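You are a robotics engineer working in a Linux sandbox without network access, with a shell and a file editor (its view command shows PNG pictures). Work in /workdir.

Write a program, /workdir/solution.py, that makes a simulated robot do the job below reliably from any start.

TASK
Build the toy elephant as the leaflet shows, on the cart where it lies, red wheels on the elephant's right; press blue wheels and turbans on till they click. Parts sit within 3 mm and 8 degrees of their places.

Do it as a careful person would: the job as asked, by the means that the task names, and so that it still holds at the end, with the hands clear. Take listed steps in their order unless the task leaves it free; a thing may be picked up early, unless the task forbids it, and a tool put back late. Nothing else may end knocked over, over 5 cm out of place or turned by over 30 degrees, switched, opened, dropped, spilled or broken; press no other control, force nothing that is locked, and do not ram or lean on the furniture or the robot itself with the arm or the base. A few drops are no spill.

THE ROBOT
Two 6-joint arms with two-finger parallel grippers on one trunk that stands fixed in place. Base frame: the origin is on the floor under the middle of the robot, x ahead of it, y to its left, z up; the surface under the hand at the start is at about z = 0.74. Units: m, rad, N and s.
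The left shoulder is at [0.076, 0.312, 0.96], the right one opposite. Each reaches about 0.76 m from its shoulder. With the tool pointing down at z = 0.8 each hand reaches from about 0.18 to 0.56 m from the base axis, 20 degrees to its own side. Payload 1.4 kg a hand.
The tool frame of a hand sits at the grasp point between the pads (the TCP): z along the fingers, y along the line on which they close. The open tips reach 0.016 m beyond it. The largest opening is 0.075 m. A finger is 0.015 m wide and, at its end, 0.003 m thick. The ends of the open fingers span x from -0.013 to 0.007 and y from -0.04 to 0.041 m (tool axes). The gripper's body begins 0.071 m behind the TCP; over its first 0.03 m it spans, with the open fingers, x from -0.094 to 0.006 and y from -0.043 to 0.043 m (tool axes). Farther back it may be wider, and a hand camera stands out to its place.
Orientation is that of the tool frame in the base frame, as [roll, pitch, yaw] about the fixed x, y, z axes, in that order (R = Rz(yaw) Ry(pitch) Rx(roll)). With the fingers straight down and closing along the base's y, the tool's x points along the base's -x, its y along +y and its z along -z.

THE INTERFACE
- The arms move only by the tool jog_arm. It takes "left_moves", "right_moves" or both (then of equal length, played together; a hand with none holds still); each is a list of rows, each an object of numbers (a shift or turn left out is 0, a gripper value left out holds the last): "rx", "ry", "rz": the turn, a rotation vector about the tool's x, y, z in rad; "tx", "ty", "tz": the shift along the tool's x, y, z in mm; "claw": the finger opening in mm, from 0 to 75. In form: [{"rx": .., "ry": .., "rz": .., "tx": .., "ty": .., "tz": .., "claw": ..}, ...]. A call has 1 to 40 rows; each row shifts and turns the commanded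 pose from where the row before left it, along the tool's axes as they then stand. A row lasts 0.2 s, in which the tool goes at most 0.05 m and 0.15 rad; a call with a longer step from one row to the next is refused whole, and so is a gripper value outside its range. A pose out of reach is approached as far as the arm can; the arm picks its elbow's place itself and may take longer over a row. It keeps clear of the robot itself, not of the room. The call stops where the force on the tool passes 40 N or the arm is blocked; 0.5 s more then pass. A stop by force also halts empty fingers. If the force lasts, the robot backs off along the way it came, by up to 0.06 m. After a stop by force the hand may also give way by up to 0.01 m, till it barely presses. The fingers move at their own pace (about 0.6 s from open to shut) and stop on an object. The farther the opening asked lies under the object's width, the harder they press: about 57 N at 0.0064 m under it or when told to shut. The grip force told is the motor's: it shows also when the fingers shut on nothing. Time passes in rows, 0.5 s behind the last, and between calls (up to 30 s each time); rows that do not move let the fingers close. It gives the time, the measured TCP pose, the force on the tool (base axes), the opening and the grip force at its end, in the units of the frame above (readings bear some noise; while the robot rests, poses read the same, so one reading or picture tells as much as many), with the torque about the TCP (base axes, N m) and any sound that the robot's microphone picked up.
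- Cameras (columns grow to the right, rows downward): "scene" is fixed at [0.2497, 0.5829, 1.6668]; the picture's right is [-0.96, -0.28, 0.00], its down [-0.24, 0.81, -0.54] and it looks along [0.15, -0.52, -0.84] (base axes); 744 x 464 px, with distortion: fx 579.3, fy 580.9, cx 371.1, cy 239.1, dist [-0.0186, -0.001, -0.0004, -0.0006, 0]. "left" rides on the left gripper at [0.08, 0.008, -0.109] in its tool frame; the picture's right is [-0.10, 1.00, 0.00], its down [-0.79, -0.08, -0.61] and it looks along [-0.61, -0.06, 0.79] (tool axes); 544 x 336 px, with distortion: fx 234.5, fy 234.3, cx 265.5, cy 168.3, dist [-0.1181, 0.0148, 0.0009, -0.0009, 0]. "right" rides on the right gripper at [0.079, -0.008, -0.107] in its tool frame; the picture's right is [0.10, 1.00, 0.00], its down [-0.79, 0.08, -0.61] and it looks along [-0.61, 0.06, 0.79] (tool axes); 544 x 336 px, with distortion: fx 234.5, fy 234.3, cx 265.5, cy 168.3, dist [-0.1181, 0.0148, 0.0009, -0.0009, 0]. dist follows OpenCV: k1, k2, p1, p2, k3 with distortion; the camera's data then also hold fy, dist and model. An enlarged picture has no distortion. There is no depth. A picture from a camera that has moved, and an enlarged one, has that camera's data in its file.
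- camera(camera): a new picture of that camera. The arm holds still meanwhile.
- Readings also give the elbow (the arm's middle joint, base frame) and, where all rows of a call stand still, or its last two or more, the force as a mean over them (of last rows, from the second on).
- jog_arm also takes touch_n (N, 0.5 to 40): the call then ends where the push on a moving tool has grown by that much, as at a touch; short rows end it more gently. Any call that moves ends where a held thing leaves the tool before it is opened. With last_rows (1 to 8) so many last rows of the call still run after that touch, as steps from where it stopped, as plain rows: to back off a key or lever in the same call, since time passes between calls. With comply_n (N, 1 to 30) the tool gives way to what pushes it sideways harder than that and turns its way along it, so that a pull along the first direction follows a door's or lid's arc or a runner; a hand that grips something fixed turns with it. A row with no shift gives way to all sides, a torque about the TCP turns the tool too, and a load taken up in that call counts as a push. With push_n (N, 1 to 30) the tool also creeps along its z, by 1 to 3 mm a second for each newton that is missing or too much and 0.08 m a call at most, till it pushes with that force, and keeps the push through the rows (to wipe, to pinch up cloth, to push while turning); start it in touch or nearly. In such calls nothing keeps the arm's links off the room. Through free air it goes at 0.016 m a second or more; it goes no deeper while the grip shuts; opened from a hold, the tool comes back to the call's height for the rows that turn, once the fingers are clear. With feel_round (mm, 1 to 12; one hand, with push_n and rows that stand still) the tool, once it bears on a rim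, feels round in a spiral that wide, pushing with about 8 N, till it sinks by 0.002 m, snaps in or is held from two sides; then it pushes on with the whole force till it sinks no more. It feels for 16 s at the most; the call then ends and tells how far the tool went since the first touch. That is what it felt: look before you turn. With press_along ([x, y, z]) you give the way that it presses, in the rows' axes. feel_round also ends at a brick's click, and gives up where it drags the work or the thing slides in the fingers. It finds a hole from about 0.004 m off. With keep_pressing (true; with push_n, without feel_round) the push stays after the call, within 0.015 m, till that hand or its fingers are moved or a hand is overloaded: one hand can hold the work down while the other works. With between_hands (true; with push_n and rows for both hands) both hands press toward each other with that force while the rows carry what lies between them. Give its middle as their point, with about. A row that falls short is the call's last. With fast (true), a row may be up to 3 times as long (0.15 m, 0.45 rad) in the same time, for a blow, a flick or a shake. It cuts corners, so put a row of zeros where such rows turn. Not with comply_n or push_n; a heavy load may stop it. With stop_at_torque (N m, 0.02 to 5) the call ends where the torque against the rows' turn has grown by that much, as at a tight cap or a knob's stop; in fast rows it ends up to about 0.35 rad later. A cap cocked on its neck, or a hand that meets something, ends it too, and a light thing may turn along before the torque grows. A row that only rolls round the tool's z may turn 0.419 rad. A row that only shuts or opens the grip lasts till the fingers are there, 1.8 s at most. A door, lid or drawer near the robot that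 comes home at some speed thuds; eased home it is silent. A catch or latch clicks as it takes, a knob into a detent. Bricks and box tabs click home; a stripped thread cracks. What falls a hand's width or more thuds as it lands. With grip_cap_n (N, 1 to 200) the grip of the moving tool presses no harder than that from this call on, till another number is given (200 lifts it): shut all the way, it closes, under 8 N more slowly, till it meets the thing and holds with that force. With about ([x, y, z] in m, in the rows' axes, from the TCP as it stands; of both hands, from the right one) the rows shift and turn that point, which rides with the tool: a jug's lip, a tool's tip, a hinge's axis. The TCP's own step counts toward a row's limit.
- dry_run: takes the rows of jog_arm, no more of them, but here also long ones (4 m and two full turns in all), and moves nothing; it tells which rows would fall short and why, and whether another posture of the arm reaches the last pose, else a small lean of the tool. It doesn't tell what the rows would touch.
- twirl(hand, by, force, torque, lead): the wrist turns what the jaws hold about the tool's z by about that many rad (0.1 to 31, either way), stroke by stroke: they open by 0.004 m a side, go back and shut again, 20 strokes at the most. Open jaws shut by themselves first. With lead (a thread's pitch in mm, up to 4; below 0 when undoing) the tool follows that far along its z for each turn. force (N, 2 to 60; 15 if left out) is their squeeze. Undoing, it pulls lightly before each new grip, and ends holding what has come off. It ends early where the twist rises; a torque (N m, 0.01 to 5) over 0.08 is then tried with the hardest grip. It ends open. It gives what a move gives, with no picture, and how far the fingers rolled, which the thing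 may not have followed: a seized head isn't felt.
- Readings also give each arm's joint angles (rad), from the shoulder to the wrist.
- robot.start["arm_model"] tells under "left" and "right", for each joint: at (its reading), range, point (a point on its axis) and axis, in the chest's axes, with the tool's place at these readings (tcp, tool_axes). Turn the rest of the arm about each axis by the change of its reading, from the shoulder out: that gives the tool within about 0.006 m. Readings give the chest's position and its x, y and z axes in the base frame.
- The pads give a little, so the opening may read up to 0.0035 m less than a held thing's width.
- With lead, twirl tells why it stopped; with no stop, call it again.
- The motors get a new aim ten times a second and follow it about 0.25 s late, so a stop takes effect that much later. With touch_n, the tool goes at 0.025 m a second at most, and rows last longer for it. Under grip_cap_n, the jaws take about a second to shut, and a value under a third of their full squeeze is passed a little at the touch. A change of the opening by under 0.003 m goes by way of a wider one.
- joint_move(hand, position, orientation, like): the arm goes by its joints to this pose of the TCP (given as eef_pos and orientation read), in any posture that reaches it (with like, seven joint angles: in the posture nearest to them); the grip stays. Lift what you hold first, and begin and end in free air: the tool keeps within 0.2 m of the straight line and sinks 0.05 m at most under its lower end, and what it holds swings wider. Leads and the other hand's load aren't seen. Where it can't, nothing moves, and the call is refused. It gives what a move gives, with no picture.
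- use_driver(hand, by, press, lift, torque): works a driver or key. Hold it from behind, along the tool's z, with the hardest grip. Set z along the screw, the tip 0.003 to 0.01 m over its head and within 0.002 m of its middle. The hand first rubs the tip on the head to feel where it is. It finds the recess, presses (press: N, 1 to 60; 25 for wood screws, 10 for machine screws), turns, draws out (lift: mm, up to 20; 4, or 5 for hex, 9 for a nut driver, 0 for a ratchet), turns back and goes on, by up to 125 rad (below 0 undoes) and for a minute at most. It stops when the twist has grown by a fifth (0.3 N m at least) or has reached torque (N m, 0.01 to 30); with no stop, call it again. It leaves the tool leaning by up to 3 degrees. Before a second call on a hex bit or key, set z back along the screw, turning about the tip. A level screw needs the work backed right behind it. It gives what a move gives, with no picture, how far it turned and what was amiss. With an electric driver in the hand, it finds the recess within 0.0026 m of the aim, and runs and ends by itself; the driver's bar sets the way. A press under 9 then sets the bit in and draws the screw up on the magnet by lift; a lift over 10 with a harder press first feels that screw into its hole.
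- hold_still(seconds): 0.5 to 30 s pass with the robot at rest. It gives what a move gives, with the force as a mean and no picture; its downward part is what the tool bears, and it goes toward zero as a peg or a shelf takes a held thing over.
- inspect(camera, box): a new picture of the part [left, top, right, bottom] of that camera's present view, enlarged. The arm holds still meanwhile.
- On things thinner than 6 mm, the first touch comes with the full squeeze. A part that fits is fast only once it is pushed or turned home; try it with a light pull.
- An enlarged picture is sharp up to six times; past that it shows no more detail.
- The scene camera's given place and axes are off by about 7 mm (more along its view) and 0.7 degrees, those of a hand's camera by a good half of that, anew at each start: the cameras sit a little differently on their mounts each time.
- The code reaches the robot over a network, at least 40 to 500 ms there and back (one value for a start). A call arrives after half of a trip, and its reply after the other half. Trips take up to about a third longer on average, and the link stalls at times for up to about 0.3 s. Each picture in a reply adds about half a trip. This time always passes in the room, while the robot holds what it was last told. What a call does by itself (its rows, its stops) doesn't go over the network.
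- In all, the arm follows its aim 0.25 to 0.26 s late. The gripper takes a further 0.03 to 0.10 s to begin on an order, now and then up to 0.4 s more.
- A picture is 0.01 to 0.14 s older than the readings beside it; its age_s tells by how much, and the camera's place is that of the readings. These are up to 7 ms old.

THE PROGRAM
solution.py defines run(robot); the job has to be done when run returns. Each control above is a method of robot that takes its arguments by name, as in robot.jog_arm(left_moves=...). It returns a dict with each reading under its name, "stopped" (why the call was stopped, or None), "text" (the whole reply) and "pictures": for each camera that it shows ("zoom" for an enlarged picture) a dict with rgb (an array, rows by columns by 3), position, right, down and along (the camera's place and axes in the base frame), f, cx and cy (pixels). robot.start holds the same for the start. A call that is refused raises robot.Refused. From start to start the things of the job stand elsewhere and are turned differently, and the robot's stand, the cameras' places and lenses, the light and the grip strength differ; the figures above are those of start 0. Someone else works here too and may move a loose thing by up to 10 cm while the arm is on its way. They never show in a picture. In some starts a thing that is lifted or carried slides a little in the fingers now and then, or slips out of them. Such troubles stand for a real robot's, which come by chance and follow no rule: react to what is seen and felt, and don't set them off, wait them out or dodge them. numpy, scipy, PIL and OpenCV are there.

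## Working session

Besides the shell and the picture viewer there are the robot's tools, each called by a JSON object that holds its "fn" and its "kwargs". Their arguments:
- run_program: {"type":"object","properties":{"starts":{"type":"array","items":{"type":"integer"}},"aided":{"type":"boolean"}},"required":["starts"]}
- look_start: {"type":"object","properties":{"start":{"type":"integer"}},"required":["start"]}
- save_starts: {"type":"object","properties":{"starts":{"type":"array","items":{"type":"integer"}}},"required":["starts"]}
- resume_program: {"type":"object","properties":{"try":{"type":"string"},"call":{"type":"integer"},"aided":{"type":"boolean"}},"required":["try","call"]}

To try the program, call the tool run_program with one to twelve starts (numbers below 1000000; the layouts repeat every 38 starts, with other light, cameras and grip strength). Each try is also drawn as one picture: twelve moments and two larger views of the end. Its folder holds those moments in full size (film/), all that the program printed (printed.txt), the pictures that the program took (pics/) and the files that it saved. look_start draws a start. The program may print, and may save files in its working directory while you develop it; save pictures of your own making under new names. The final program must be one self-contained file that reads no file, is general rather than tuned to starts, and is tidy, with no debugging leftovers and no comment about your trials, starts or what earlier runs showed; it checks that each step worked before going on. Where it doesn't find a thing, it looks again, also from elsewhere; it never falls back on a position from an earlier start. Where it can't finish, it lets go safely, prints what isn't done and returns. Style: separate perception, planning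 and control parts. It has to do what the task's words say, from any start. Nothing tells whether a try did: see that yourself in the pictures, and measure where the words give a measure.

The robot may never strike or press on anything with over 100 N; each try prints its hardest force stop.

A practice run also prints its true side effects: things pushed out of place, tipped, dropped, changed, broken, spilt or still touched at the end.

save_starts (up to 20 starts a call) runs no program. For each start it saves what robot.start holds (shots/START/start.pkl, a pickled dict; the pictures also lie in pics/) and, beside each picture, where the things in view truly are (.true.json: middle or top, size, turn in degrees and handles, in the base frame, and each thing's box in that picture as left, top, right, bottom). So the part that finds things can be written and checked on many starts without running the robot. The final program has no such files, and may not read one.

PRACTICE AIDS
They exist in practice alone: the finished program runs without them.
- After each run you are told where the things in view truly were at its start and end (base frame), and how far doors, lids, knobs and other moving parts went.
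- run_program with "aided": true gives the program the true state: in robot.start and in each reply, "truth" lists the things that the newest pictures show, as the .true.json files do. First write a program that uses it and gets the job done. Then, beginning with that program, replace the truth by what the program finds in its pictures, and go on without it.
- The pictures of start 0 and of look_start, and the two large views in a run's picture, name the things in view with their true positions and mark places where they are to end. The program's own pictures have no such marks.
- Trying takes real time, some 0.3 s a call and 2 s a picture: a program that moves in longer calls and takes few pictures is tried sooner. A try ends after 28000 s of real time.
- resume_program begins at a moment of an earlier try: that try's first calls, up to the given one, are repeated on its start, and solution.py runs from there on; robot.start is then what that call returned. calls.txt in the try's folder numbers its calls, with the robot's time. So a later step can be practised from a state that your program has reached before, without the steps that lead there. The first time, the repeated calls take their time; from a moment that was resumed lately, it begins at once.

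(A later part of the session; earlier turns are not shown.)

```bash
cd /workdir/dev && cat trk.py; ls ../runs; for r in ../runs/*; do echo $r $(grep -c jog_arm $r/calls.txt) $(ls $r | grep -c log.pkl); done | column -c 200
```

```text
from off import *
def track(run,h):
    L,_=load(run);k=Kinematics(h);cmd=tool_reading(L[0][2],h);out=[]
    for c,(n,kw,r) in enumerate(L):
        if n!='jog_arm' or h+'_moves' not in kw:continue
        A=[]
        for row in kw[h+'_moves']:
            cmd=cmd@pose([row.get(a,0) for a in('tx','ty','tz')],rot([row.get(a,0) for a in('rx','ry','rz')]));A.append(k.inverse(cmd))
        T=tool_reading(r,h);out.append(dict(c=c,A=np.array(A),q=k.inverse(T),cmd=cmd,T=T,F=np.array(r[h+'_contact_force']),t=r['t'],r=r))
        if r['stopped'] or 'out of reach' in r['text']:break
    return out
if __name__=='__main__':
    D=track(sys.argv[1],sys.argv[2]);p=D[0]
    for d in D:
        if int(sys.argv[3])<=d['c']<=int(sys.argv[4]):print(d['c'],len(d['A']),'daim',(d['A'][-1]-p['A'][-1])/DEG,'lag',(d['A'][-1]-d['q'])/DEG,'dcmd',(d['cmd']-p['cmd'])[:3,3].round(1),'dx',(d['T']-p['T'])[:3,3].round(1))
        p=d
002_start0
003_start0
004_start6
005_start0
006_start0
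006_start12
006_start2
006_start6
007_start13
007_start15
007_start19
007_start3
008_start11
008_start15
008_start19
009_start0
009_start3
010_start3
011_start3
012_start3
013_start1
014_start1
015_start1bash: column: command not found
```

```bash
cd /workdir && cat src/d_vision.py src/e_belief.py
```

```text
# ======================================================================
# Perception: pictures, and the edges of known shapes in them
# ======================================================================

def tone(rgb):
    """Colours as hue (three numbers) and brightness, scaled so that 1 is a usual misjudgement."""
    rgb = np.asarray(rgb, np.float32) + np.float32(6)
    size = np.sqrt(np.einsum("...i,...i", rgb, rgb))[..., None]
    return np.concatenate([rgb * (8 / size), 2 * np.log(size + 10)], -1)


def dot(a, b):
    return np.einsum("...i,...i", a, b)


def likeness(inner, outer, inner_due, outer_due):
    """From 0 to 1: how well the tones on two sides of a line fit those that are due there."""
    step, due, miss = outer - inner, outer_due - inner_due, inner - inner_due
    both, size = np.maximum(dot(step, due), 0), dot(due, due)
    aligned = both * both / (size * (dot(step, step) + 0.02))
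    return aligned * np.minimum(1.6 * both / size, 1) / (1 + (dot(miss, miss) / 4) ** 2)


def lookup(image, pixels):
    """The image's values at an array (a, b, 2) of pixel positions."""
    return cv2.remap(image, np.ascontiguousarray(pixels, np.float32), None, cv2.INTER_LINEAR,
                     borderMode=cv2.BORDER_REPLICATE)


class Picture:
    """One picture with its lens; `mount` is the frame of the camera that took it."""

    def __init__(self, data, mount):
        self.mount = mount
        self.rgb = np.asarray(data["rgb"], np.float32)
        self.size = np.array(self.rgb.shape[1::-1])
        self.focal = np.array([data["f"], data.get("fy", data["f"])])
        self.middle = np.array([data["cx"], data["cy"]]) - 0.5
        self.lens = data.get("dist")
        self.gain = None
        self.tones = {}

    def project(self, points):
        """Pixels of points given in the camera's axes."""
        depth = np.maximum(points[..., 2], 1e-3)
        x, y = points[..., 0] / depth, points[..., 1] / depth
        if self.lens is not None:
            k1, k2, p1, p2 = self.lens[:4]
            x, y = np.clip(x, -5, 5), np.clip(y, -5, 5)
            r = x * x + y * y
            k = 1 + r * (k1 + r * k2)
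            x, y = x * k + 2 * p1 * x * y + p2 * (r + 2 * x * x), y * k + 2 * p2 * x * y + p1 * (r + 2 * y * y)
        return np.stack([x, y], -1) * self.focal + self.middle

    def rays(self, pixels):
        """Unit directions, in the camera's axes, through these pixels."""
        rays = np.c_[(pixels - self.middle) / self.focal, np.ones(len(pixels))]
        for _ in range(0 if self.lens is None else 12):
            rays[:, :2] += (pixels - self.project(rays)) / self.focal
        return unit(rays)

    def contains(self, pixels, border=3):
        return ((pixels > border) & (pixels < self.size - 1 - border)).all(-1)

    def toned(self, blur):
        level = int(np.clip(round(2 * np.log2(max(blur, 0.1))), -1, 7))
        if level not in self.tones:
            self.tones[level] = tone(cv2.GaussianBlur(self.rgb, (0, 0), 2 ** (level / 2)))
        return self.tones[level]

    def sight(self, pixels):
        """Directions through these pixels in the base frame."""
        return self.rays(np.asarray(pixels, float)) @ self.mount.pose[:3, :3].T

    def tinted(self, paint):
        """For each pixel from 0 to 1: how clearly its hue departs from the table's toward this paint's."""
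        table, due = tone(COLOURS[[PAINT["table"], paint]] * self.gain)[:, :3]
        hue, way = self.toned(0.7)[..., :3] - table, unit(due - table)
        along = hue @ way
        strong = along > min(0.45 * norm(due - table), 0.5 + 0.2 * norm(due - table))
        return strong * np.clip((along / np.sqrt(dot(hue, hue) + 1e-6) - 0.92) / 0.08, 0, 1)


class Stage:
    """Shapes at given poses, as a camera at the pose `eye` would see them."""

    def __init__(self, picture, eye, placed):
        self.picture, self.eye, self.placed = picture, eye, placed
        self.solids = [(owner, solid, T @ solid.T) for owner, (shape, T) in enumerate(placed) for solid in shape]
        centres = np.array([apply(T, solid.centre) for shape, T in placed for solid in shape]) - eye[:3, 3]
        sine = np.array([solid.radius for _, solid, _ in self.solids]) / np.linalg.norm(centres, axis=1)
        self.toward, self.cone = unit(centres), np.where(sine < 1, np.sqrt(np.abs(1 - sine ** 2)), -1)

    def trace(self, rays):
        """For each ray: the index of the shape that it meets (-1: none), the colour there and the distance."""
        origin, count = self.eye[:3, 3], len(rays)
        depth, owners = np.full(count, np.inf), np.full(count, -1)
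        paints, upward = np.full(count, PAINT["table"]), np.ones(count)
        near = self.toward @ rays.T > self.cone[:, None]
        for k in np.flatnonzero(near.any(1)):
            owner, solid, T = self.solids[k]
            i = np.flatnonzero(near[k])
            local = rays[i] @ T[:3, :3]
            t, normal, paint = solid.hit((origin - T[:3, 3]) @ T[:3, :3], local)
            first = t < depth[i]
            i, normal = i[first], normal[first]
            depth[i], owners[i], paints[i] = t[first], owner, paint[first]
            upward[i] = -(normal @ T[2, :3]) * np.sign(dot(normal, local[first]))
        return owners, COLOURS[paints] * np.interp(upward, (-1, 0, 0.7, 1), (0.35, 0.6, 0.92, 1))[:, None], depth

    def cast(self, rays):
        return self.trace(rays)[:2]

    def depths(self, rays):
        return self.trace(rays)[2]

    def expose(self):
        """Estimates the picture's brightness and colour cast."""
        picture = self.picture
        grid = np.stack(np.meshgrid(*(np.linspace(0.04, 0.96, n) for n in (22, 14))), -1) * picture.size
        owners, due = self.cast(picture.rays(grid.reshape(-1, 2)) @ self.eye[:3, :3].T)
        seen = lookup(picture.rgb, grid).reshape(-1, 3)
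        ratio = np.log((seen + 3) / (due + 3))
        plain = (due.min(1) > 55) & (seen.max(1) < 250) & (np.ptp(ratio, axis=1) < 0.4)
        if plain.sum() < 12:
            picture.gain = np.ones(3)
            return
        level = ratio[plain].mean(1)
        alike = np.abs(level[:, None] - level) < 0.25
        picture.gain = np.exp(np.median(ratio[plain][alike[(alike.sum(1) * np.exp(-level ** 2)).argmax()]], 0))

    def outlines(self, wanted, most=160):
        """The visible edges of the shapes with these indices: {index: Outline}."""
        picture, origin, to_camera = self.picture, self.eye[:3, 3], inv(self.eye)
        if picture.gain is None:
            self.expose()
        points, ways, owners = [], [], []
        for k, (owner, solid, T) in enumerate(self.solids):
            if owner in wanted:
                centre = apply(to_camera @ self.placed[owner][1], solid.centre)
                pixel = max(norm(centre), 80) / picture.focal[0]
                if self.cone[k] > 0.8 and not picture.contains(picture.project(centre), -2.5 * solid.radius / pixel):
                    continue
                p, w = solid.edges((origin - T[:3, 3]) @ T[:3, :3], max(3 * pixel, min(solid.radius / 14, 9 * pixel)))
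                points.append(apply(T, p))
                ways.append(w @ T[:3, :3].T)
                owners.append(np.full(len(p), owner))
        if not points:
            return {}
        points, ways, owners = np.vstack(points), np.vstack(ways), np.concatenate(owners)
        across = np.cross(unit(points - origin), ways)
        keep = picture.contains(picture.project(apply(to_camera, points)), 4) & (dot(across, across) > 0.06)
        points, across, owners = points[keep], unit(across[keep]), owners[keep]

        def beside(offset):
            met, colour = self.cast(unit(np.vstack([points - offset * across, points + offset * across]) - origin))
            return met.reshape(2, -1), tone(np.minimum(colour * picture.gain, 255)).reshape(2, -1, 4)

        met, close = beside(0.02)
        contrast = np.linalg.norm(close[0] - close[1], axis=1)
        swap = met[0] != owners
        across[swap] *= -1
        close[:, swap] = close[::-1, swap]
        keep = (contrast > 0.45) & (met == owners).any(0)
        points, across, owners, close, contrast = points[keep], across[keep], owners[keep], close[:, keep], contrast[keep]
        _, far = beside(1.7 * np.linalg.norm(points - origin, axis=1)[:, None] / picture.focal[0])
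        clean = np.linalg.norm(far - close, axis=2).max(0) < 0.5 * contrast
        found = {}
        for owner in wanted:
            i = np.flatnonzero(clean & (owners == owner))
            if len(i) >= 6:
                i = i[np.linspace(0, len(i) - 1, min(len(i), most)).astype(int)]
                found[owner] = Outline(picture, self.eye, self.placed[owner][1], points[i], across[i], far[:, i])
        return found


class Outline:
    """Points on the edges of one shape, as predicted for one picture, and the picture's edges near them."""

    MODEL_ERROR = np.r_[[0.12] * 3, [0.0015] * 3] ** 2

    def __init__(self, picture, eye, T, points, across, due):
        self.picture, self.eye, self.T, self.points, self.due = picture, eye, T, points, due
        seen = apply(inv(eye), points)
        self.pixels = picture.project(seen)
        rates = np.stack([picture.project(seen + 0.01 * axis) - self.pixels for axis in eye[:3, :3]], -1) / 0.01
        along = unit(np.einsum("nij,nj->ni", rates, np.cross(across, points - eye[:3, 3])))
        normal = along[:, ::-1] * [1, -1]
        self.normal = normal * np.sign(np.einsum("ni,nij,nj->n", normal, rates, across))[:, None]
        slope = np.einsum("ni,nij->nj", self.normal, rates)
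        self.jacobian = np.hstack([slope, np.cross(points - T[:3, 3], slope)])
        self.scale = float(np.median(np.linalg.norm(slope, axis=1)))
        self.noise = np.hypot(0.35, 0.14 * self.scale)
        self.support = 0.0

    def doubt(self, covariance):
        """How many pixels the edges may be off, given the covariance of the shape's pose."""
        return float(np.sqrt(max(np.percentile(dot(self.jacobian @ covariance, self.jacobian), 90), 0)))

    def rate(self, steps, pivot, reach, most=90):
        """How well the picture fits after each of these nudges about `pivot`, to within `reach` pixels."""
        i = np.linspace(0, len(self.points) - 1, min(len(self.points), most)).astype(int)
        R = Rotation.from_rotvec(steps[:, 3:]).as_matrix().transpose(0, 2, 1) @ self.eye[:3, :3]
        seen = (self.points[i] - pivot) @ R + ((steps[:, :3] + pivot - self.eye[:3, 3]) @ self.eye[:3, :3])[:, None]
        pixels, side = self.picture.project(seen), self.normal[i] * reach
        tones = self.picture.toned(0.4 * reach)
        return likeness(lookup(tones, pixels - side), lookup(tones, pixels + side), *self.due[:, i]).mean(1)

    def search(self, reach):
        """Finds the likeliest edges within `reach` pixels across each predicted one."""
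        offsets = np.arange(-int(reach) - 3, int(reach) + 4)
        lines = self.pixels[:, None] + offsets[:, None] * self.normal[:, None]
        along = self.normal[:, None, ::-1] * [1, -1]
        profile = sum(lookup(self.picture.rgb, lines + k * along) for k in (-1, 0, 1)) / 3
        tones = tone(profile)
        score = likeness(tones[:, :-4], tones[:, 4:], *self.due[:, :, None])
        slope = profile[:, 2:] - profile[:, :-2]
        way = unit(profile[:, 4:] - profile[:, :-4])
        before, here, after = dot(slope[:, :-2], way), dot(slope[:, 1:-1], way), dot(slope[:, 2:], way)
        score = score * ((here > before) & (here >= after))
        score *= np.sqrt(np.clip(here / (np.max(here * (score > 0.5 * score.max(1)[:, None]), 1)[:, None] + 1e-6), 0, 1))
        place = offsets[2:-2] + np.clip(0.5 * (after - before) / np.maximum(2 * here - before - after, 1e-6), -0.5, 0.5)
        best = np.argsort(-score, axis=1)[:, :3]
        self.scores, self.offsets = np.take_along_axis(score, best, 1), np.take_along_axis(place, best, 1)

    def evidence(self, step, width):
        """Information matrix and gradient for the shape's pose, after it has been nudged by `step`."""
        miss = self.offsets - (self.jacobian @ step)[:, None]
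        width = max(width, 1.8 * self.noise)
        fit = self.scores ** 2 * np.exp(-0.5 * (miss / width) ** 2)
        weight = fit / (fit.sum(1)[:, None] + 0.06)
        self.weights = weight.sum(1)
        self.misses = (weight * miss).sum(1) / (self.weights + 1e-9)
        self.support = float(self.weights.mean())
        glare = np.tanh(self.due[0, :, 3] - self.due[1, :, 3])
        J = np.c_[self.jacobian, glare]
        weighted = J.T * self.weights / (1.1 * width) ** 2
        H, b = weighted @ J, weighted @ self.misses
        share = H[:6, 6] / (H[6, 6] + 1 / 0.3 ** 2)
        H, b = H[:6, :6] - np.outer(share, H[6, :6]), b[:6] - share * b[6]
        soften = np.linalg.inv(np.eye(6) + H * self.MODEL_ERROR)
        return soften @ H, soften @ b


def best_nudge(outlines, pivot, covariance, tries=400):
    """A coarse search for the common nudge about `pivot` that lays these outlines on their pictures."""
    random = np.random.default_rng(0)
    weights = np.sqrt([len(o.points) for o in outlines])
    middle, most = np.zeros(6), max(20, 200 // len(outlines))
    for _ in range(6):
        steps = np.vstack([middle, random.multivariate_normal(middle, 1.5 * covariance, tries, check_valid="ignore")])
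        score = 0
        for o, weight in zip(outlines, weights / weights.sum()):
            lever = carry(o.T[:3, 3] - pivot)
            reach = np.clip(0.5 * o.doubt(lever @ covariance @ lever.T), 1.5, max(2.5, 4 * o.scale))
            score = score + weight * o.rate(steps, pivot, reach, most)
        elite = steps[np.argsort(-score)[:tries // 20]]
        middle = elite[:4].mean(0)
        covariance = 0.7 * (elite - middle).T @ (elite - middle) / len(elite) + 0.1 * covariance
    return elite[0], float(score.max())


def carry(lever):
    """Turns a nudge about one point into the same nudge about a point `lever` away."""
    M = np.eye(6)
    M[:3, 3:] = [[0, lever[2], -lever[1]], [-lever[2], 0, lever[0]], [lever[1], -lever[0], 0]]
    return M


# ======================================================================
# Perception: one Gaussian belief over cameras, arms and parts
# ======================================================================

def variances(shift, angle):
    """A pose covariance from spreads in mm and degrees (one number each, or one for each axis)."""
    return np.diag(np.r_[np.ones(3) * shift, np.ones(3) * angle * DEG] ** 2)


def both_turned(R):
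    M = np.zeros((6, 6))
    M[:3, :3] = M[3:, 3:] = R
    return M


class Fixed:
    """Something whose pose in its parent is known."""

    def __init__(self, T, parent=None, shape=None):
        self.T, self.parent, self.shape = T, parent, shape

    def locate(self, x):
        """The pose in the base frame for the correction x, and its derivative."""
        return self.mounted(self.T, x)[:2]

    def mounted(self, T, x):
        if self.parent is None:
            return T, np.zeros((6, len(x))), np.eye(3)
        above, J = self.parent.locate(x)
        T = above @ T
        return T, carry(T[:3, 3] - above[:3, 3]) @ J, above[:3, :3]

    @property
    def pose(self):
        return self.T if self.parent is None else self.parent.pose @ self.T


class Frame(Fixed):
    """Something whose pose in its parent is being estimated."""

    def __init__(self, belief, T, covariance, parent=None, shape=None):
        super().__init__(T, parent, shape)
        self.belief, self.slots = belief, belief.enrol(self, covariance)

    def put(self, T, covariance, parent):
        self.T, self.parent = T, parent
        self.belief.reset(self.slots, covariance)

    def hand_to(self, parent, covariance):
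        """Makes it ride on another frame from where it is now."""
        self.put(inv(parent.pose) @ self.pose, covariance, parent)

    def loosen(self, covariance):
        self.belief.P[self.slots, self.slots] += covariance

    def locate(self, x):
        T, J, axes = self.mounted(nudged(self.T, x[self.slots]), x)
        J[:, self.slots] = both_turned(axes)
        return T, J

    def accept(self, x):
        self.T = nudged(self.T, x[self.slots])


class Linkage:
    """The end of an arm: where its joints are read to be, corrected by the errors being estimated.

    These are, six numbers each: the joints' offsets, the pose of the arm's base, the joints' give under load,
    and their play, which changes with every move.
    """

    LIKELY = np.r_[np.zeros(9), np.array([0, -0.85, 0, 0, 0.04, 0.03, 0.3, 0.4, 0]) * DEG, np.zeros(6)]
    SPREAD = np.r_[np.array([0.6, 0.6, 0.7, 2.3, 1.6, 2.5]) * DEG, 9, 3, 3,
                   np.array([0.25, 0.35, 0.1, 0, 0.02, 0.08, 0.15, 0.2, 0, 0.06, 0.035, 0.045, 0.08, 0.08, 0.08]) * DEG]
    BACKLASH = np.array([0.11, 0.02, 0, 0.02, 0.03, 0.04]) * DEG
    DROOP = np.array([0, 0, 0, 0.08, 0.1, 0]) * DEG

    def __init__(self, belief, kinematics):
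        self.belief, self.kinematics = belief, kinematics
        self.errors, self.slots = self.LIKELY.copy(), belief.enrol(self, np.diag(self.SPREAD ** 2))
        self.q, self.load, self.slack, self.memo = np.zeros(6), np.zeros(6), np.zeros(6), None

    def read(self, q, sense):
        """Takes new joint readings; `sense` tells which way each joint last turned."""
        kept = np.exp(-np.abs(q - self.q).max() / DEG)
        play = np.arange(self.slots.stop - 6, self.slots.stop)
        self.errors[18:] *= kept
        self.belief.P[play] *= kept
        self.belief.P[:, play] *= kept
        self.belief.P[play, play] += (1 - kept ** 2) * self.SPREAD[18:] ** 2
        self.q, self.load, self.slack, self.memo = q, self.kinematics.gravity(q), -self.BACKLASH * sense, None

    def base(self, errors):
        return shifted(turn(errors[9:12], self.kinematics.base), errors[6:9])

    def bend(self, errors, load):
        return errors[:6] + errors[12:18] * load + errors[18:] + self.DROOP * np.tanh(load / 0.05)

    def evaluate(self, errors):
        if self.memo is None or not np.array_equal(self.memo[0], errors):
            q, base = self.q + self.slack + self.bend(errors, self.load), self.base(errors)
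            T, J = base @ self.kinematics.forward(q), both_turned(base[:3, :3]) @ self.kinematics.jacobian(q)
            self.memo = errors.copy(), T, np.hstack([J, carry(T[:3, 3] - self.kinematics.base), J * self.load, J])
        return self.memo[1:]

    def locate(self, x):
        J = np.zeros((6, len(x)))
        T, J[:, self.slots] = self.evaluate(self.errors + x[self.slots])
        return T, J

    def accept(self, x):
        self.errors = self.errors + x[self.slots]

    @property
    def pose(self):
        return self.evaluate(self.errors)[0]


class Belief:
    """An iterated Kalman filter whose measurements are the edges of known shapes in pictures."""

    def __init__(self):
        self.P, self.members = np.zeros((0, 0)), []

    def enrol(self, member, covariance):
        slots = slice(len(self.P), len(self.P) + len(covariance))
        self.members.append(member)
        self.P = np.pad(self.P, (0, len(covariance)))
        self.reset(slots, covariance)
        return slots

    def reset(self, slots, covariance):
        self.P[slots], self.P[:, slots] = 0, 0
        self.P[slots, slots] = covariance

    def between(self, frame, other, x=None):
        """Both poses, and how `frame` moves as seen from `other` (in base axes) with the correction."""
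        x = np.zeros(len(self.P)) if x is None else x
        (T, J), (eye, eye_J) = frame.locate(x), other.locate(x)
        return T, eye, J - carry(T[:3, 3] - eye[:3, 3]) @ eye_J

    def doubt(self, frame, other):
        J = self.between(frame, other)[2]
        return J @ self.P @ J.T

    def solve(self, x, factors):
        """The best correction and its covariance, given (derivative, information, gradient) triples at x."""
        H = sum(J.T @ info @ J for J, info, _ in factors)
        b = sum(J.T @ pull for J, _, pull in factors) + H @ x
        used = np.flatnonzero(H.any(0))
        gain = self.P[:, used] @ np.linalg.inv(np.eye(len(used)) + H[np.ix_(used, used)] @ self.P[np.ix_(used, used)])
        P = self.P - gain @ H[used] @ self.P
        return gain @ b[used], (P + P.T) / 2

    def predict(self, pictures, present, wanted, x):
        """(frame, outline, derivative) for each of the wanted frames that each picture should show."""
        placed = [(frame.shape, frame.locate(x)[0]) for frame in present]
        indices = [present.index(frame) for frame in wanted]
        views = []
        for picture in pictures:
            for i, outline in Stage(picture, picture.mount.locate(x)[0], placed).outlines(indices).items():
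                views.append((present[i], outline, self.between(present[i], picture.mount, x)[2]))
        return views

    def roughly(self, picture, present, group, x, P):
        """A factor from a coarse search for a group of frames that move as one, or None if not called for."""
        views = self.predict([picture], present, group, x)
        if not views:
            return None
        _, main, J = max(views, key=lambda view: len(view[1].points))
        if main.doubt(J @ P @ J.T) < max(2.5, 1.2 * main.scale):
            return None
        pivot = main.T[:3, 3]
        step, score = best_nudge([o for _, o, _ in views], pivot, J @ P @ J.T)
        slopes = np.vstack([o.jacobian @ carry(o.T[:3, 3] - pivot) / (1.5 + 0.5 * o.scale) for _, o, _ in views])
        info = 6 * slopes.T @ slopes / len(slopes)
        return (J, info, info @ (step + J @ x)) if score > 0.12 else None

    def fit(self, pictures, present, wanted, searches=()):
        """Fits the pictures without changing the belief; `searches` lists (picture, frames) for coarse searches."""
        x, P, hints, views = np.zeros(len(self.P)), self.P, [], []
        for picture, group in searches:
            hint = self.roughly(picture, present, group, x, P)
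            if hint is not None:
                hints.append(hint)
                x, P = self.solve(0 * x, hints)
        for _ in range(4):
            views = self.predict(pictures, present, wanted, x)
            if not views:
                return Fit(0 * x, self.P.copy(), views)
            start, widths = x, [min(o.doubt(J @ P @ J.T), 10) + o.noise for _, o, J in views]
            for (_, o, _), width in zip(views, widths):
                o.search(3 * width + 2)
            for shrink in (1.5, 1, 0.7, 0.45, 0.3, 0.2, 0.1):
                x, P = self.solve(x, [(J, *o.evidence(J @ (x - start), shrink * width))
                                      for (_, o, J), width in zip(views, widths)])
            moved = np.outer(x - start, x - start)
            if max(o.doubt(J @ moved @ J.T) / (1 + 0.5 * o.scale) for _, o, J in views) < 1.5:
                break
            P = P + 0.1 * moved
        sound = [(J, *o.evidence(J @ (x - start), 0)) for _, o, J in views if o.support > 0.28]
        return Fit(*self.solve(x, sound), views) if sound else Fit(0 * x, self.P.copy(), views)

    def adopt(self, fit):
        self.P = fit.P
        for member in self.members:
            member.accept(fit.x)


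class Fit:
    def __init__(self, x, P, views):
        self.x, self.P, self.views = x, P, views

    def outlines(self, *frames):
        return [o for frame, o, _ in self.views if frame in frames]

    def count(self, *frames):
        return sum(len(o.points) for o in self.outlines(*frames))

    def support(self, *frames):
        """The share of these frames' predicted edges that the pictures bear out."""
        return sum(o.weights.sum() for o in self.outlines(*frames)) / max(self.count(*frames), 1)

    def best_support(self, frame):
        """The same for the one picture that bears the frame out best."""
        return max((o.weights.sum() / (len(o.points) + 5) for o in self.outlines(frame)), default=0)
```

```bash
cd /workdir && cat src/f_world.py src/i_lookout.py
```

```text
# ======================================================================
# Perception: the hands, the cameras and the parts, and how to find them
# ======================================================================

SEEN = 0.4
ON_TABLE = variances((1, 1, 0.05), (0.1, 0.1, 3))
SLIGHTLY = variances(0.15, 0.2)


def camera_pose(data):
    u, _, v = np.linalg.svd(np.column_stack([data["right"], data["down"], data["along"]]))
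    return pose(1000 * np.array(data["position"]), u @ v)


def tool_reading(reply, hand):
    return pose(1000 * np.array(reply[hand + "_eef_pos"]),
                Rotation.from_euler("xyz", reply[hand + "_orientation"]).as_matrix())


class Camera(Frame):
    def __init__(self, robot, name, belief, T, covariance, parent=None):
        super().__init__(belief, T, covariance, parent)
        self.robot, self.name = robot, name
        self.first = Picture(robot.start["pictures"][name], self)

    def shoot(self):
        return Picture(self.robot.camera(camera=self.name)["pictures"][self.name], self)

    def box(self, point, radius):
        """The part of the view that holds this ball, or None if it lies outside."""
        seen, size = apply(inv(self.pose), point), self.first.size
        middle = self.first.project(seen)
        if seen[2] < 30 or not self.first.contains(middle):
            return None
        half = np.clip(radius * self.first.focal[0] / seen[2] / size[1], 1 / 12, 1 / 2) * size
        middle = np.clip(middle, half, size - half)
        return [int(round(v)) for v in (*(middle - half), *(middle + half))]

    def zoom(self, point, radius):
        box = self.box(point, radius)
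        return box and Picture(self.robot.inspect(camera=self.name, box=box)["pictures"]["zoom"], self)


class Hand(Frame):
    """The true tool frame of an arm, with all that rides on it."""

    def __init__(self, robot, name, belief):
        self.name, self.kinematics = name, Kinematics(name)
        self.linkage = Linkage(belief, self.kinematics)
        super().__init__(belief, pose((0.4, 0, -1)), variances(0.4, 0.1), self.linkage, hand_shape(SIDE[name]))
        mount = inv(tool_reading(robot.start, name)) @ camera_pose(robot.start["pictures"][name])
        self.camera = Camera(robot, name, belief, mount, variances(3.2, 0.25), self)
        self.fingers = [Fixed(pose(), self, shape) for shape in FINGERS.values()]
        self.links = [Fixed(pose(), None, shape) for shape in LINKS]
        self.opening, self.held = 75.0, None

    def read(self, q, sense, opening):
        self.linkage.read(q, sense)
        self.opening = opening
        for finger, side in zip(self.fingers, FINGERS):
            finger.T = pose(side * opening / 2 * Y)
        for link, T in zip(self.links, self.link_poses(q)):
            link.T = T

    def joints(self, T):
        """About what the joints read when the tool is truly at this pose, or at each of these."""
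        errors = self.linkage.errors
        return self.kinematics.inverse(inv(self.linkage.base(errors)) @ T @ inv(self.T)) - errors[:6]

    def exact_joints(self, T):
        q, linkage = self.joints(T), self.linkage
        return q + linkage.errors[:6] - linkage.bend(linkage.errors, self.kinematics.gravity(q)) - linkage.slack

    def tool_at(self, q):
        errors = self.linkage.errors
        return self.linkage.base(errors) @ self.kinematics.forward(q + errors[:6]) @ self.T

    def margin(self, T):
        return self.kinematics.margin(self.joints(T))

    def link_poses(self, q):
        errors = self.linkage.errors
        points = apply(self.linkage.base(errors), self.kinematics.chain(q + errors[:6])[1])
        return [pose(a, pointing(b - a)) for a, b in zip(points[1:4], points[2:5])]

    def body(self, T, opening):
        """(shape, pose) of the fingers, the hand and the arm's links with the tool at T."""
        fingers = [(shape, T @ pose(side * opening / 2 * Y)) for side, shape in FINGERS.items()]
        return [*fingers, (self.shape, T), *zip(LINKS, self.link_poses(self.joints(T)))]


class Holder(Fixed):
    def __init__(self, bench, shape):
        super().__init__(pose(), bench, shape)
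        self.points = surface_points(shape, 4)


class Part(Frame):
    def __init__(self, belief, kind, parent, T=None, covariance=ON_TABLE):
        super().__init__(belief, pose() if T is None else T, covariance, parent, kind.shape)
        self.kind, self.points, self.known, self.site = kind, kind.points, T is not None, None

    @property
    def centre(self):
        return apply(self.pose, self.kind.centre)


class World:
    """All that is believed about the room. The frame `bench` carries the holders and whatever lies on the table."""

    def __init__(self, robot):
        belief = self.belief = Belief()
        self.hands = {name: Hand(robot, name, belief) for name in HANDS}
        self.scene = Camera(robot, "scene", belief, camera_pose(robot.start["pictures"]["scene"]), variances(7, 0.6))
        self.bench = Frame(belief, pose(), variances(0, 0))
        self.holders = [Holder(self.bench, shape) for shape in holder_shapes()]
        self.leaflet = Fixed(pose(), self.bench, [LEAFLET])
        self.cart = Part(belief, CART, self.bench, pose(), variances((0.5, 0.5, 0.05), (0.05, 0.05, 0.4)))
        self.parts = [Part(belief, kind, self.bench, T, variances((0.5, 0.5, 0.2), 0.7)) for kind, T in RACKED]
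        self.parts += [Part(belief, kind, self.bench) for kind in LOOSE_KINDS]

    def things(self):
        return [*self.holders, self.cart, *(part for part in self.parts if part.known)]

    def present(self):
        arms = [frame for hand in self.hands.values() for frame in (hand, *hand.fingers, *hand.links)]
        return [*self.things(), self.leaflet, *arms]

    def other(self, hand):
        return next(other for other in self.hands.values() if other is not hand)

    def part_at(self, site):
        """The part that fills a site; the cart is the base of all."""
        return self.cart if site is None else next((part for part in self.parts if part.site is site), None)

    def lies_loose(self, thing):
        return thing in self.parts and thing.parent is self.bench and thing.kind in LOOSE_KINDS

    def free_racks(self, kind):
        return [T for racked, T in RACKED if racked is kind and all(
            norm(gap(part.pose, self.bench.pose @ T)[:3]) > 30 for part in self.parts if part.known)]

    def goal(self, site):
        """Where the part of a site belongs, as the toy stands now."""
        base = self.part_at(site.base)
        return (self.goal(site.base) if base is None else base.pose) @ site.T

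    def stage(self, picture):
        stage = Stage(picture, picture.mount.pose, [(frame.shape, frame.pose) for frame in self.present()])
        if picture.gain is None:
            stage.expose()
        return stage

    def in_sight(self, camera, part):
        """The share of a part that a camera should see."""
        if camera.box(part.centre, 1) is None:
            return 0.0
        points, present = part.kind.points, self.present()
        rays = unit(apply(part.pose, points[::len(points) // 40]) - camera.pose[:3, 3])
        stage = Stage(None, camera.pose, [(frame.shape, frame.pose) for frame in present])
        return float(np.mean(stage.cast(rays)[0] == present.index(part)))

    def fit(self, pictures, sought=()):
        """Fits all known things; the sought ones may be well off, and are searched for in the first picture."""
        things = self.things()
        steady = [thing for thing in things if thing not in sought and not isinstance(thing.parent, Hand)]
        searches = [(picture, steady) for picture in pictures] + [(pictures[0], [part]) for part in sought]
        return self.belief.fit(pictures, self.present(), things, searches)

    def observe(self, pictures):
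        fit = self.fit(pictures)
        if any(o.support > SEEN and len(o.points) > 25 for _, o, _ in fit.views):
            self.belief.adopt(fit)
        return fit

    def follow(self, part, pictures, strays):
        """Refits a part, allowing it the least of these covariances that explains the pictures; is it there?"""
        if not pictures:
            return False
        prior, best = self.belief.P.copy(), None
        for stray in strays:
            part.loosen(stray)
            fit = self.fit(pictures, [part])
            self.belief.P = prior.copy()
            if best is None or fit.support(part) > best.support(part) + 0.03:
                best = fit
            if best.support(part) > 0.62 and stray is not strays[0]:
                break
        if best.best_support(part) < SEEN:
            return False
        self.belief.adopt(best)
        return True

    def find_bench(self, picture):
        """Searches a picture for the cart and the racks around it."""
        spots, rated = np.array(list(product(np.arange(-50, 50, 8), repeat=2))), []
        for middle in product(np.arange(300, 601, 100), np.arange(-200, 301, 100)):
            self.bench.put(pose((*middle, TABLE)), variances(0, 0), None)
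            picture.gain = None
            outlines = self.stage(picture).outlines(range(len(self.things()))).values()
            steps = np.c_[spots, np.zeros((len(spots), 4))]
            scores = sum((o.rate(steps, o.T[:3, 3], 2 + 3 * o.scale, 30) for o in outlines), np.zeros(len(steps)))
            rated.append((scores.max(), *(middle + spots[scores.argmax()])))
        for _, x, y in sorted(rated, reverse=True)[:3]:
            self.bench.put(pose((x, y, TABLE)), variances((12, 12, 1), (0.1, 0.1, 2)), None)
            picture.gain = None
            fit = self.fit([picture])
            if fit.support(*self.things()) > SEEN and fit.count(*self.things()) > 150:
                self.belief.adopt(fit)
                return True
        return False

    def find_fingers(self, hand):
        """Finds how a hand's camera sits from the fingers in its view."""
        picture = hand.camera.zoom(hand.pose[:3, 3], 25 + hand.opening / 3)
        fit = self.belief.fit([picture], self.present(), hand.fingers, [(picture, hand.fingers)])
        if fit.support(*hand.fingers) > SEEN:
            self.belief.adopt(fit)
        return fit.support(*hand.fingers) > SEEN

    def patches(self, picture, kind):
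        """Patches of a kind's paint that no known thing explains: (place on the bench, rays), likeliest first."""
        stage, eye = self.stage(picture), picture.mount.pose[:3, 3]
        tint = np.max([picture.tinted(paint) for paint in kind.paints], 0)
        rows, columns = np.nonzero(tint)
        rays = picture.sight(np.c_[columns, rows])
        height = apply(self.bench.pose @ kind.rests[0][0], kind.centre)[2]
        distances = (height - eye[2]) / np.minimum(rays[:, 2], -0.01)
        spots = apply(inv(self.bench.pose), eye + rays * distances[:, None])[:, :2]
        free = ((WORK_AREA[0] < spots) & (spots < WORK_AREA[1])).all(1)
        free[free] = stage.cast(rays[free])[0] < 0
        mask = np.zeros(tint.shape, np.uint8)
        mask[rows[free], columns[free]] = 1
        mask &= cv2.blur(mask.astype(np.float32), (3, 3)) > 0.5
        labels = (cv2.connectedComponents(cv2.dilate(mask, np.ones((5, 5))))[1] * mask)[rows, columns]
        found = []
        for label in np.flatnonzero(np.bincount(labels, minlength=1)[1:] >= 8) + 1:
            i = np.flatnonzero(labels == label)
            size = norm(distances[i]) / picture.focal[0] / kind.radius
            if 0.2 < size < 3.5:
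                thin, long = np.linalg.eigvalsh(np.cov(rows[i], columns[i])) + 0.1
                merit = 3 * tint[rows[i], columns[i]].mean() - abs(np.log(size)) - 0.3 * np.log(long / thin)
                found.append((merit, spots[i].mean(0), rays[i[::len(i) // 60 + 1]]))
        return [(spot, rays) for _, spot, rays in sorted(found, key=lambda item: -item[0])]

    def guesses(self, part, picture, spot, rests):
        """Poses on the bench near a spot in which the part would best fit a picture, with their scores."""
        self.stage(picture)
        kind, bench, rated = part.kind, self.bench.pose, []
        near = [(thing.shape, thing.pose) for thing in self.present()]
        reach = 3 + 0.2 * kind.radius
        for rest, period in rests:
            for yaw in np.arange(0, period - 0.01, 22.5 * DEG):
                T = bench @ pose((*spot, 0), rz(yaw)) @ rest
                outline = Stage(picture, picture.mount.pose, [(part.shape, T), *near]).outlines([0], 80).get(0)
                if outline is not None and len(outline.points) > 25:
                    pivot = apply(T, kind.centre)
                    spin = 10 if period > 1 else 0
                    step, score = best_nudge([outline], pivot, variances((reach, reach, 0), (0, 0, spin)), 120)
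                    rated.append((score, inv(bench) @ shifted(turn(step[3:], pivot) @ T, step[:3])))
        return sorted(rated, key=lambda item: -item[0])

    def find(self, part, picture, rests, most=4):
        """Looks for a part in a wide picture, and makes sure of it in an enlarged one."""
        camera, kind = picture.mount, part.kind
        part.known = False
        for spot, rays in self.patches(picture, kind)[:most]:
            close = camera.zoom(apply(self.bench.pose @ pose((*spot, 0)) @ rests[0][0], kind.centre), kind.radius + 20)
            tried = []
            for score, T in self.guesses(part, close, spot, rests)[:3] if close else ():
                if score > 0.2:
                    part.put(T, 4 * ON_TABLE, self.bench)
                    part.known = True
                    if np.mean(self.stage(picture).cast(rays)[0] >= 0) > 0.55:
                        tried.append((self.fit([close]), T))
                    part.known = False
            fit, T = max(tried, key=lambda item: item[0].best_support(part), default=(None, None))
            if fit is not None and fit.best_support(part) > SEEN:
                part.put(T, 4 * ON_TABLE, self.bench)
                part.known = True
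                self.belief.adopt(fit)
                return True
        return False


# ======================================================================
# Control: getting about, and looking
# ======================================================================

class Mover:
    """Takes a hand along planned paths, and the other one out of its way."""

    def __init__(self, world, planner, drive):
        self.world, self.planner, self.drive = world, planner, drive

    def go(self, hand, T, opening=None):
        opening = hand.opening if opening is None else opening
        for width in (opening, hand.opening):
            path = self.planner.path(hand, T, width)
            if path:
                self.open(hand, width)
                self.drive.run(hand, path)
                self.open(hand, opening)
                return True
        return False

    def open(self, hand, opening):
        if abs(opening - hand.opening) > 1:
            self.drive.grip(hand, opening)

    def park(self, hand):
        rest = self.planner.rest_pose(hand)
        return norm(gap(rest, hand.pose)[:3]) < 20 or self.go(hand, rest)

    def make_room(self, hand, tools):
        if self.planner.nears_other(hand, tools, 75, 50):
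            self.park(self.world.other(hand))

    def travel(self, hand, T, opening=None):
        if not self.go(hand, T, opening) and not (self.park(self.world.other(hand)) and self.go(hand, T, opening)):
            raise Setback("no clear path")


class Lookout:
    """Chooses and takes the pictures."""

    def __init__(self, world, planner, mover):
        self.world, self.planner, self.mover = world, planner, mover

    def close_ups(self, part, point=None, radius=None):
        """Enlarged pictures of a part from the cameras that see it, the best view first."""
        world = self.world
        point, radius = part.centre if point is None else point, radius or part.kind.radius + 18
        cameras = [world.scene, *(hand.camera for hand in world.hands.values())]
        shares = {camera: world.in_sight(camera, part) for camera in cameras}
        cameras.sort(key=lambda camera: -shares[camera] / np.sqrt(norm(camera.pose[:3, 3] - point)))
        return [picture for camera in cameras if shares[camera] > 0.2 and (picture := camera.zoom(point, radius))]

    def view(self, hand, point, elevation, distance, **wishes):
        """Takes a hand to where its camera sees a point; did it get there?"""
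        T = self.planner.viewpoint(hand, point, elevation, distance, **wishes)
        return T is not None and self.mover.go(hand, T)

    def survey(self):
        """Finds the cart, the errors of the cameras and arms, and the parts."""
        world = self.world
        found = world.find_bench(world.scene.first)
        for hand in world.hands.values():
            self.mover.drive.run(hand, [hand.joints(self.planner.rest_pose(hand))])
        if not found and not world.find_bench(world.scene.shoot()):
            raise Setback("the cart isn't to be seen")
        world.observe([world.scene.shoot(), world.scene.zoom(world.cart.centre, 110)])
        self.spot(world.scene.shoot(), usual=True)
        for hand in world.hands.values():
            for aside, distance in ((60, 400), (180, 330)):
                if self.view(hand, world.cart.centre + SIDE[hand.name] * aside * Y, 65, distance):
                    picture = hand.camera.shoot()
                    world.observe([picture])
                    self.spot(picture, usual=True)
            world.find_fingers(hand)
            self.mover.park(hand)
        self.search()

    def spot(self, picture, usual):
        """Looks in one picture for all the missing parts; are they all found now?"""
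        absent = set()
        for part in self.world.parts:
            if not part.known and part.kind not in absent:
                if not self.world.find(part, picture, part.kind.rests[:1 if usual else None]):
                    absent.add(part.kind)
        return not absent

    def search(self):
        """Looks for the missing parts from one place after another."""
        world = self.world
        if all(part.known for part in world.parts) or self.spot(world.scene.shoot(), usual=False):
            return
        for hand in world.hands.values():
            self.mover.park(hand)
        if self.spot(world.scene.shoot(), usual=False):
            return
        for hand in world.hands.values():
            for x, y in product((-110, 130), (60, 260)):
                if self.view(hand, apply(world.bench.pose, (x, SIDE[hand.name] * y, 20)), 70, 330):
                    picture = hand.camera.shoot()
                    world.observe([picture])
                    if self.spot(picture, usual=False):
                        return
            self.mover.park(hand)

    def refresh(self):
        """Makes sure that the loose parts still lie where they did, and finds those that don't."""
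        world = self.world
        fit = world.fit([world.scene.shoot()])
        for part in filter(world.lies_loose, world.things()):
            if fit.best_support(part) < SEEN and world.in_sight(world.scene, part) > 0.7:
                part.known = world.follow(part, self.close_ups(part), (ON_TABLE, 25 * ON_TABLE))
        self.search()
```

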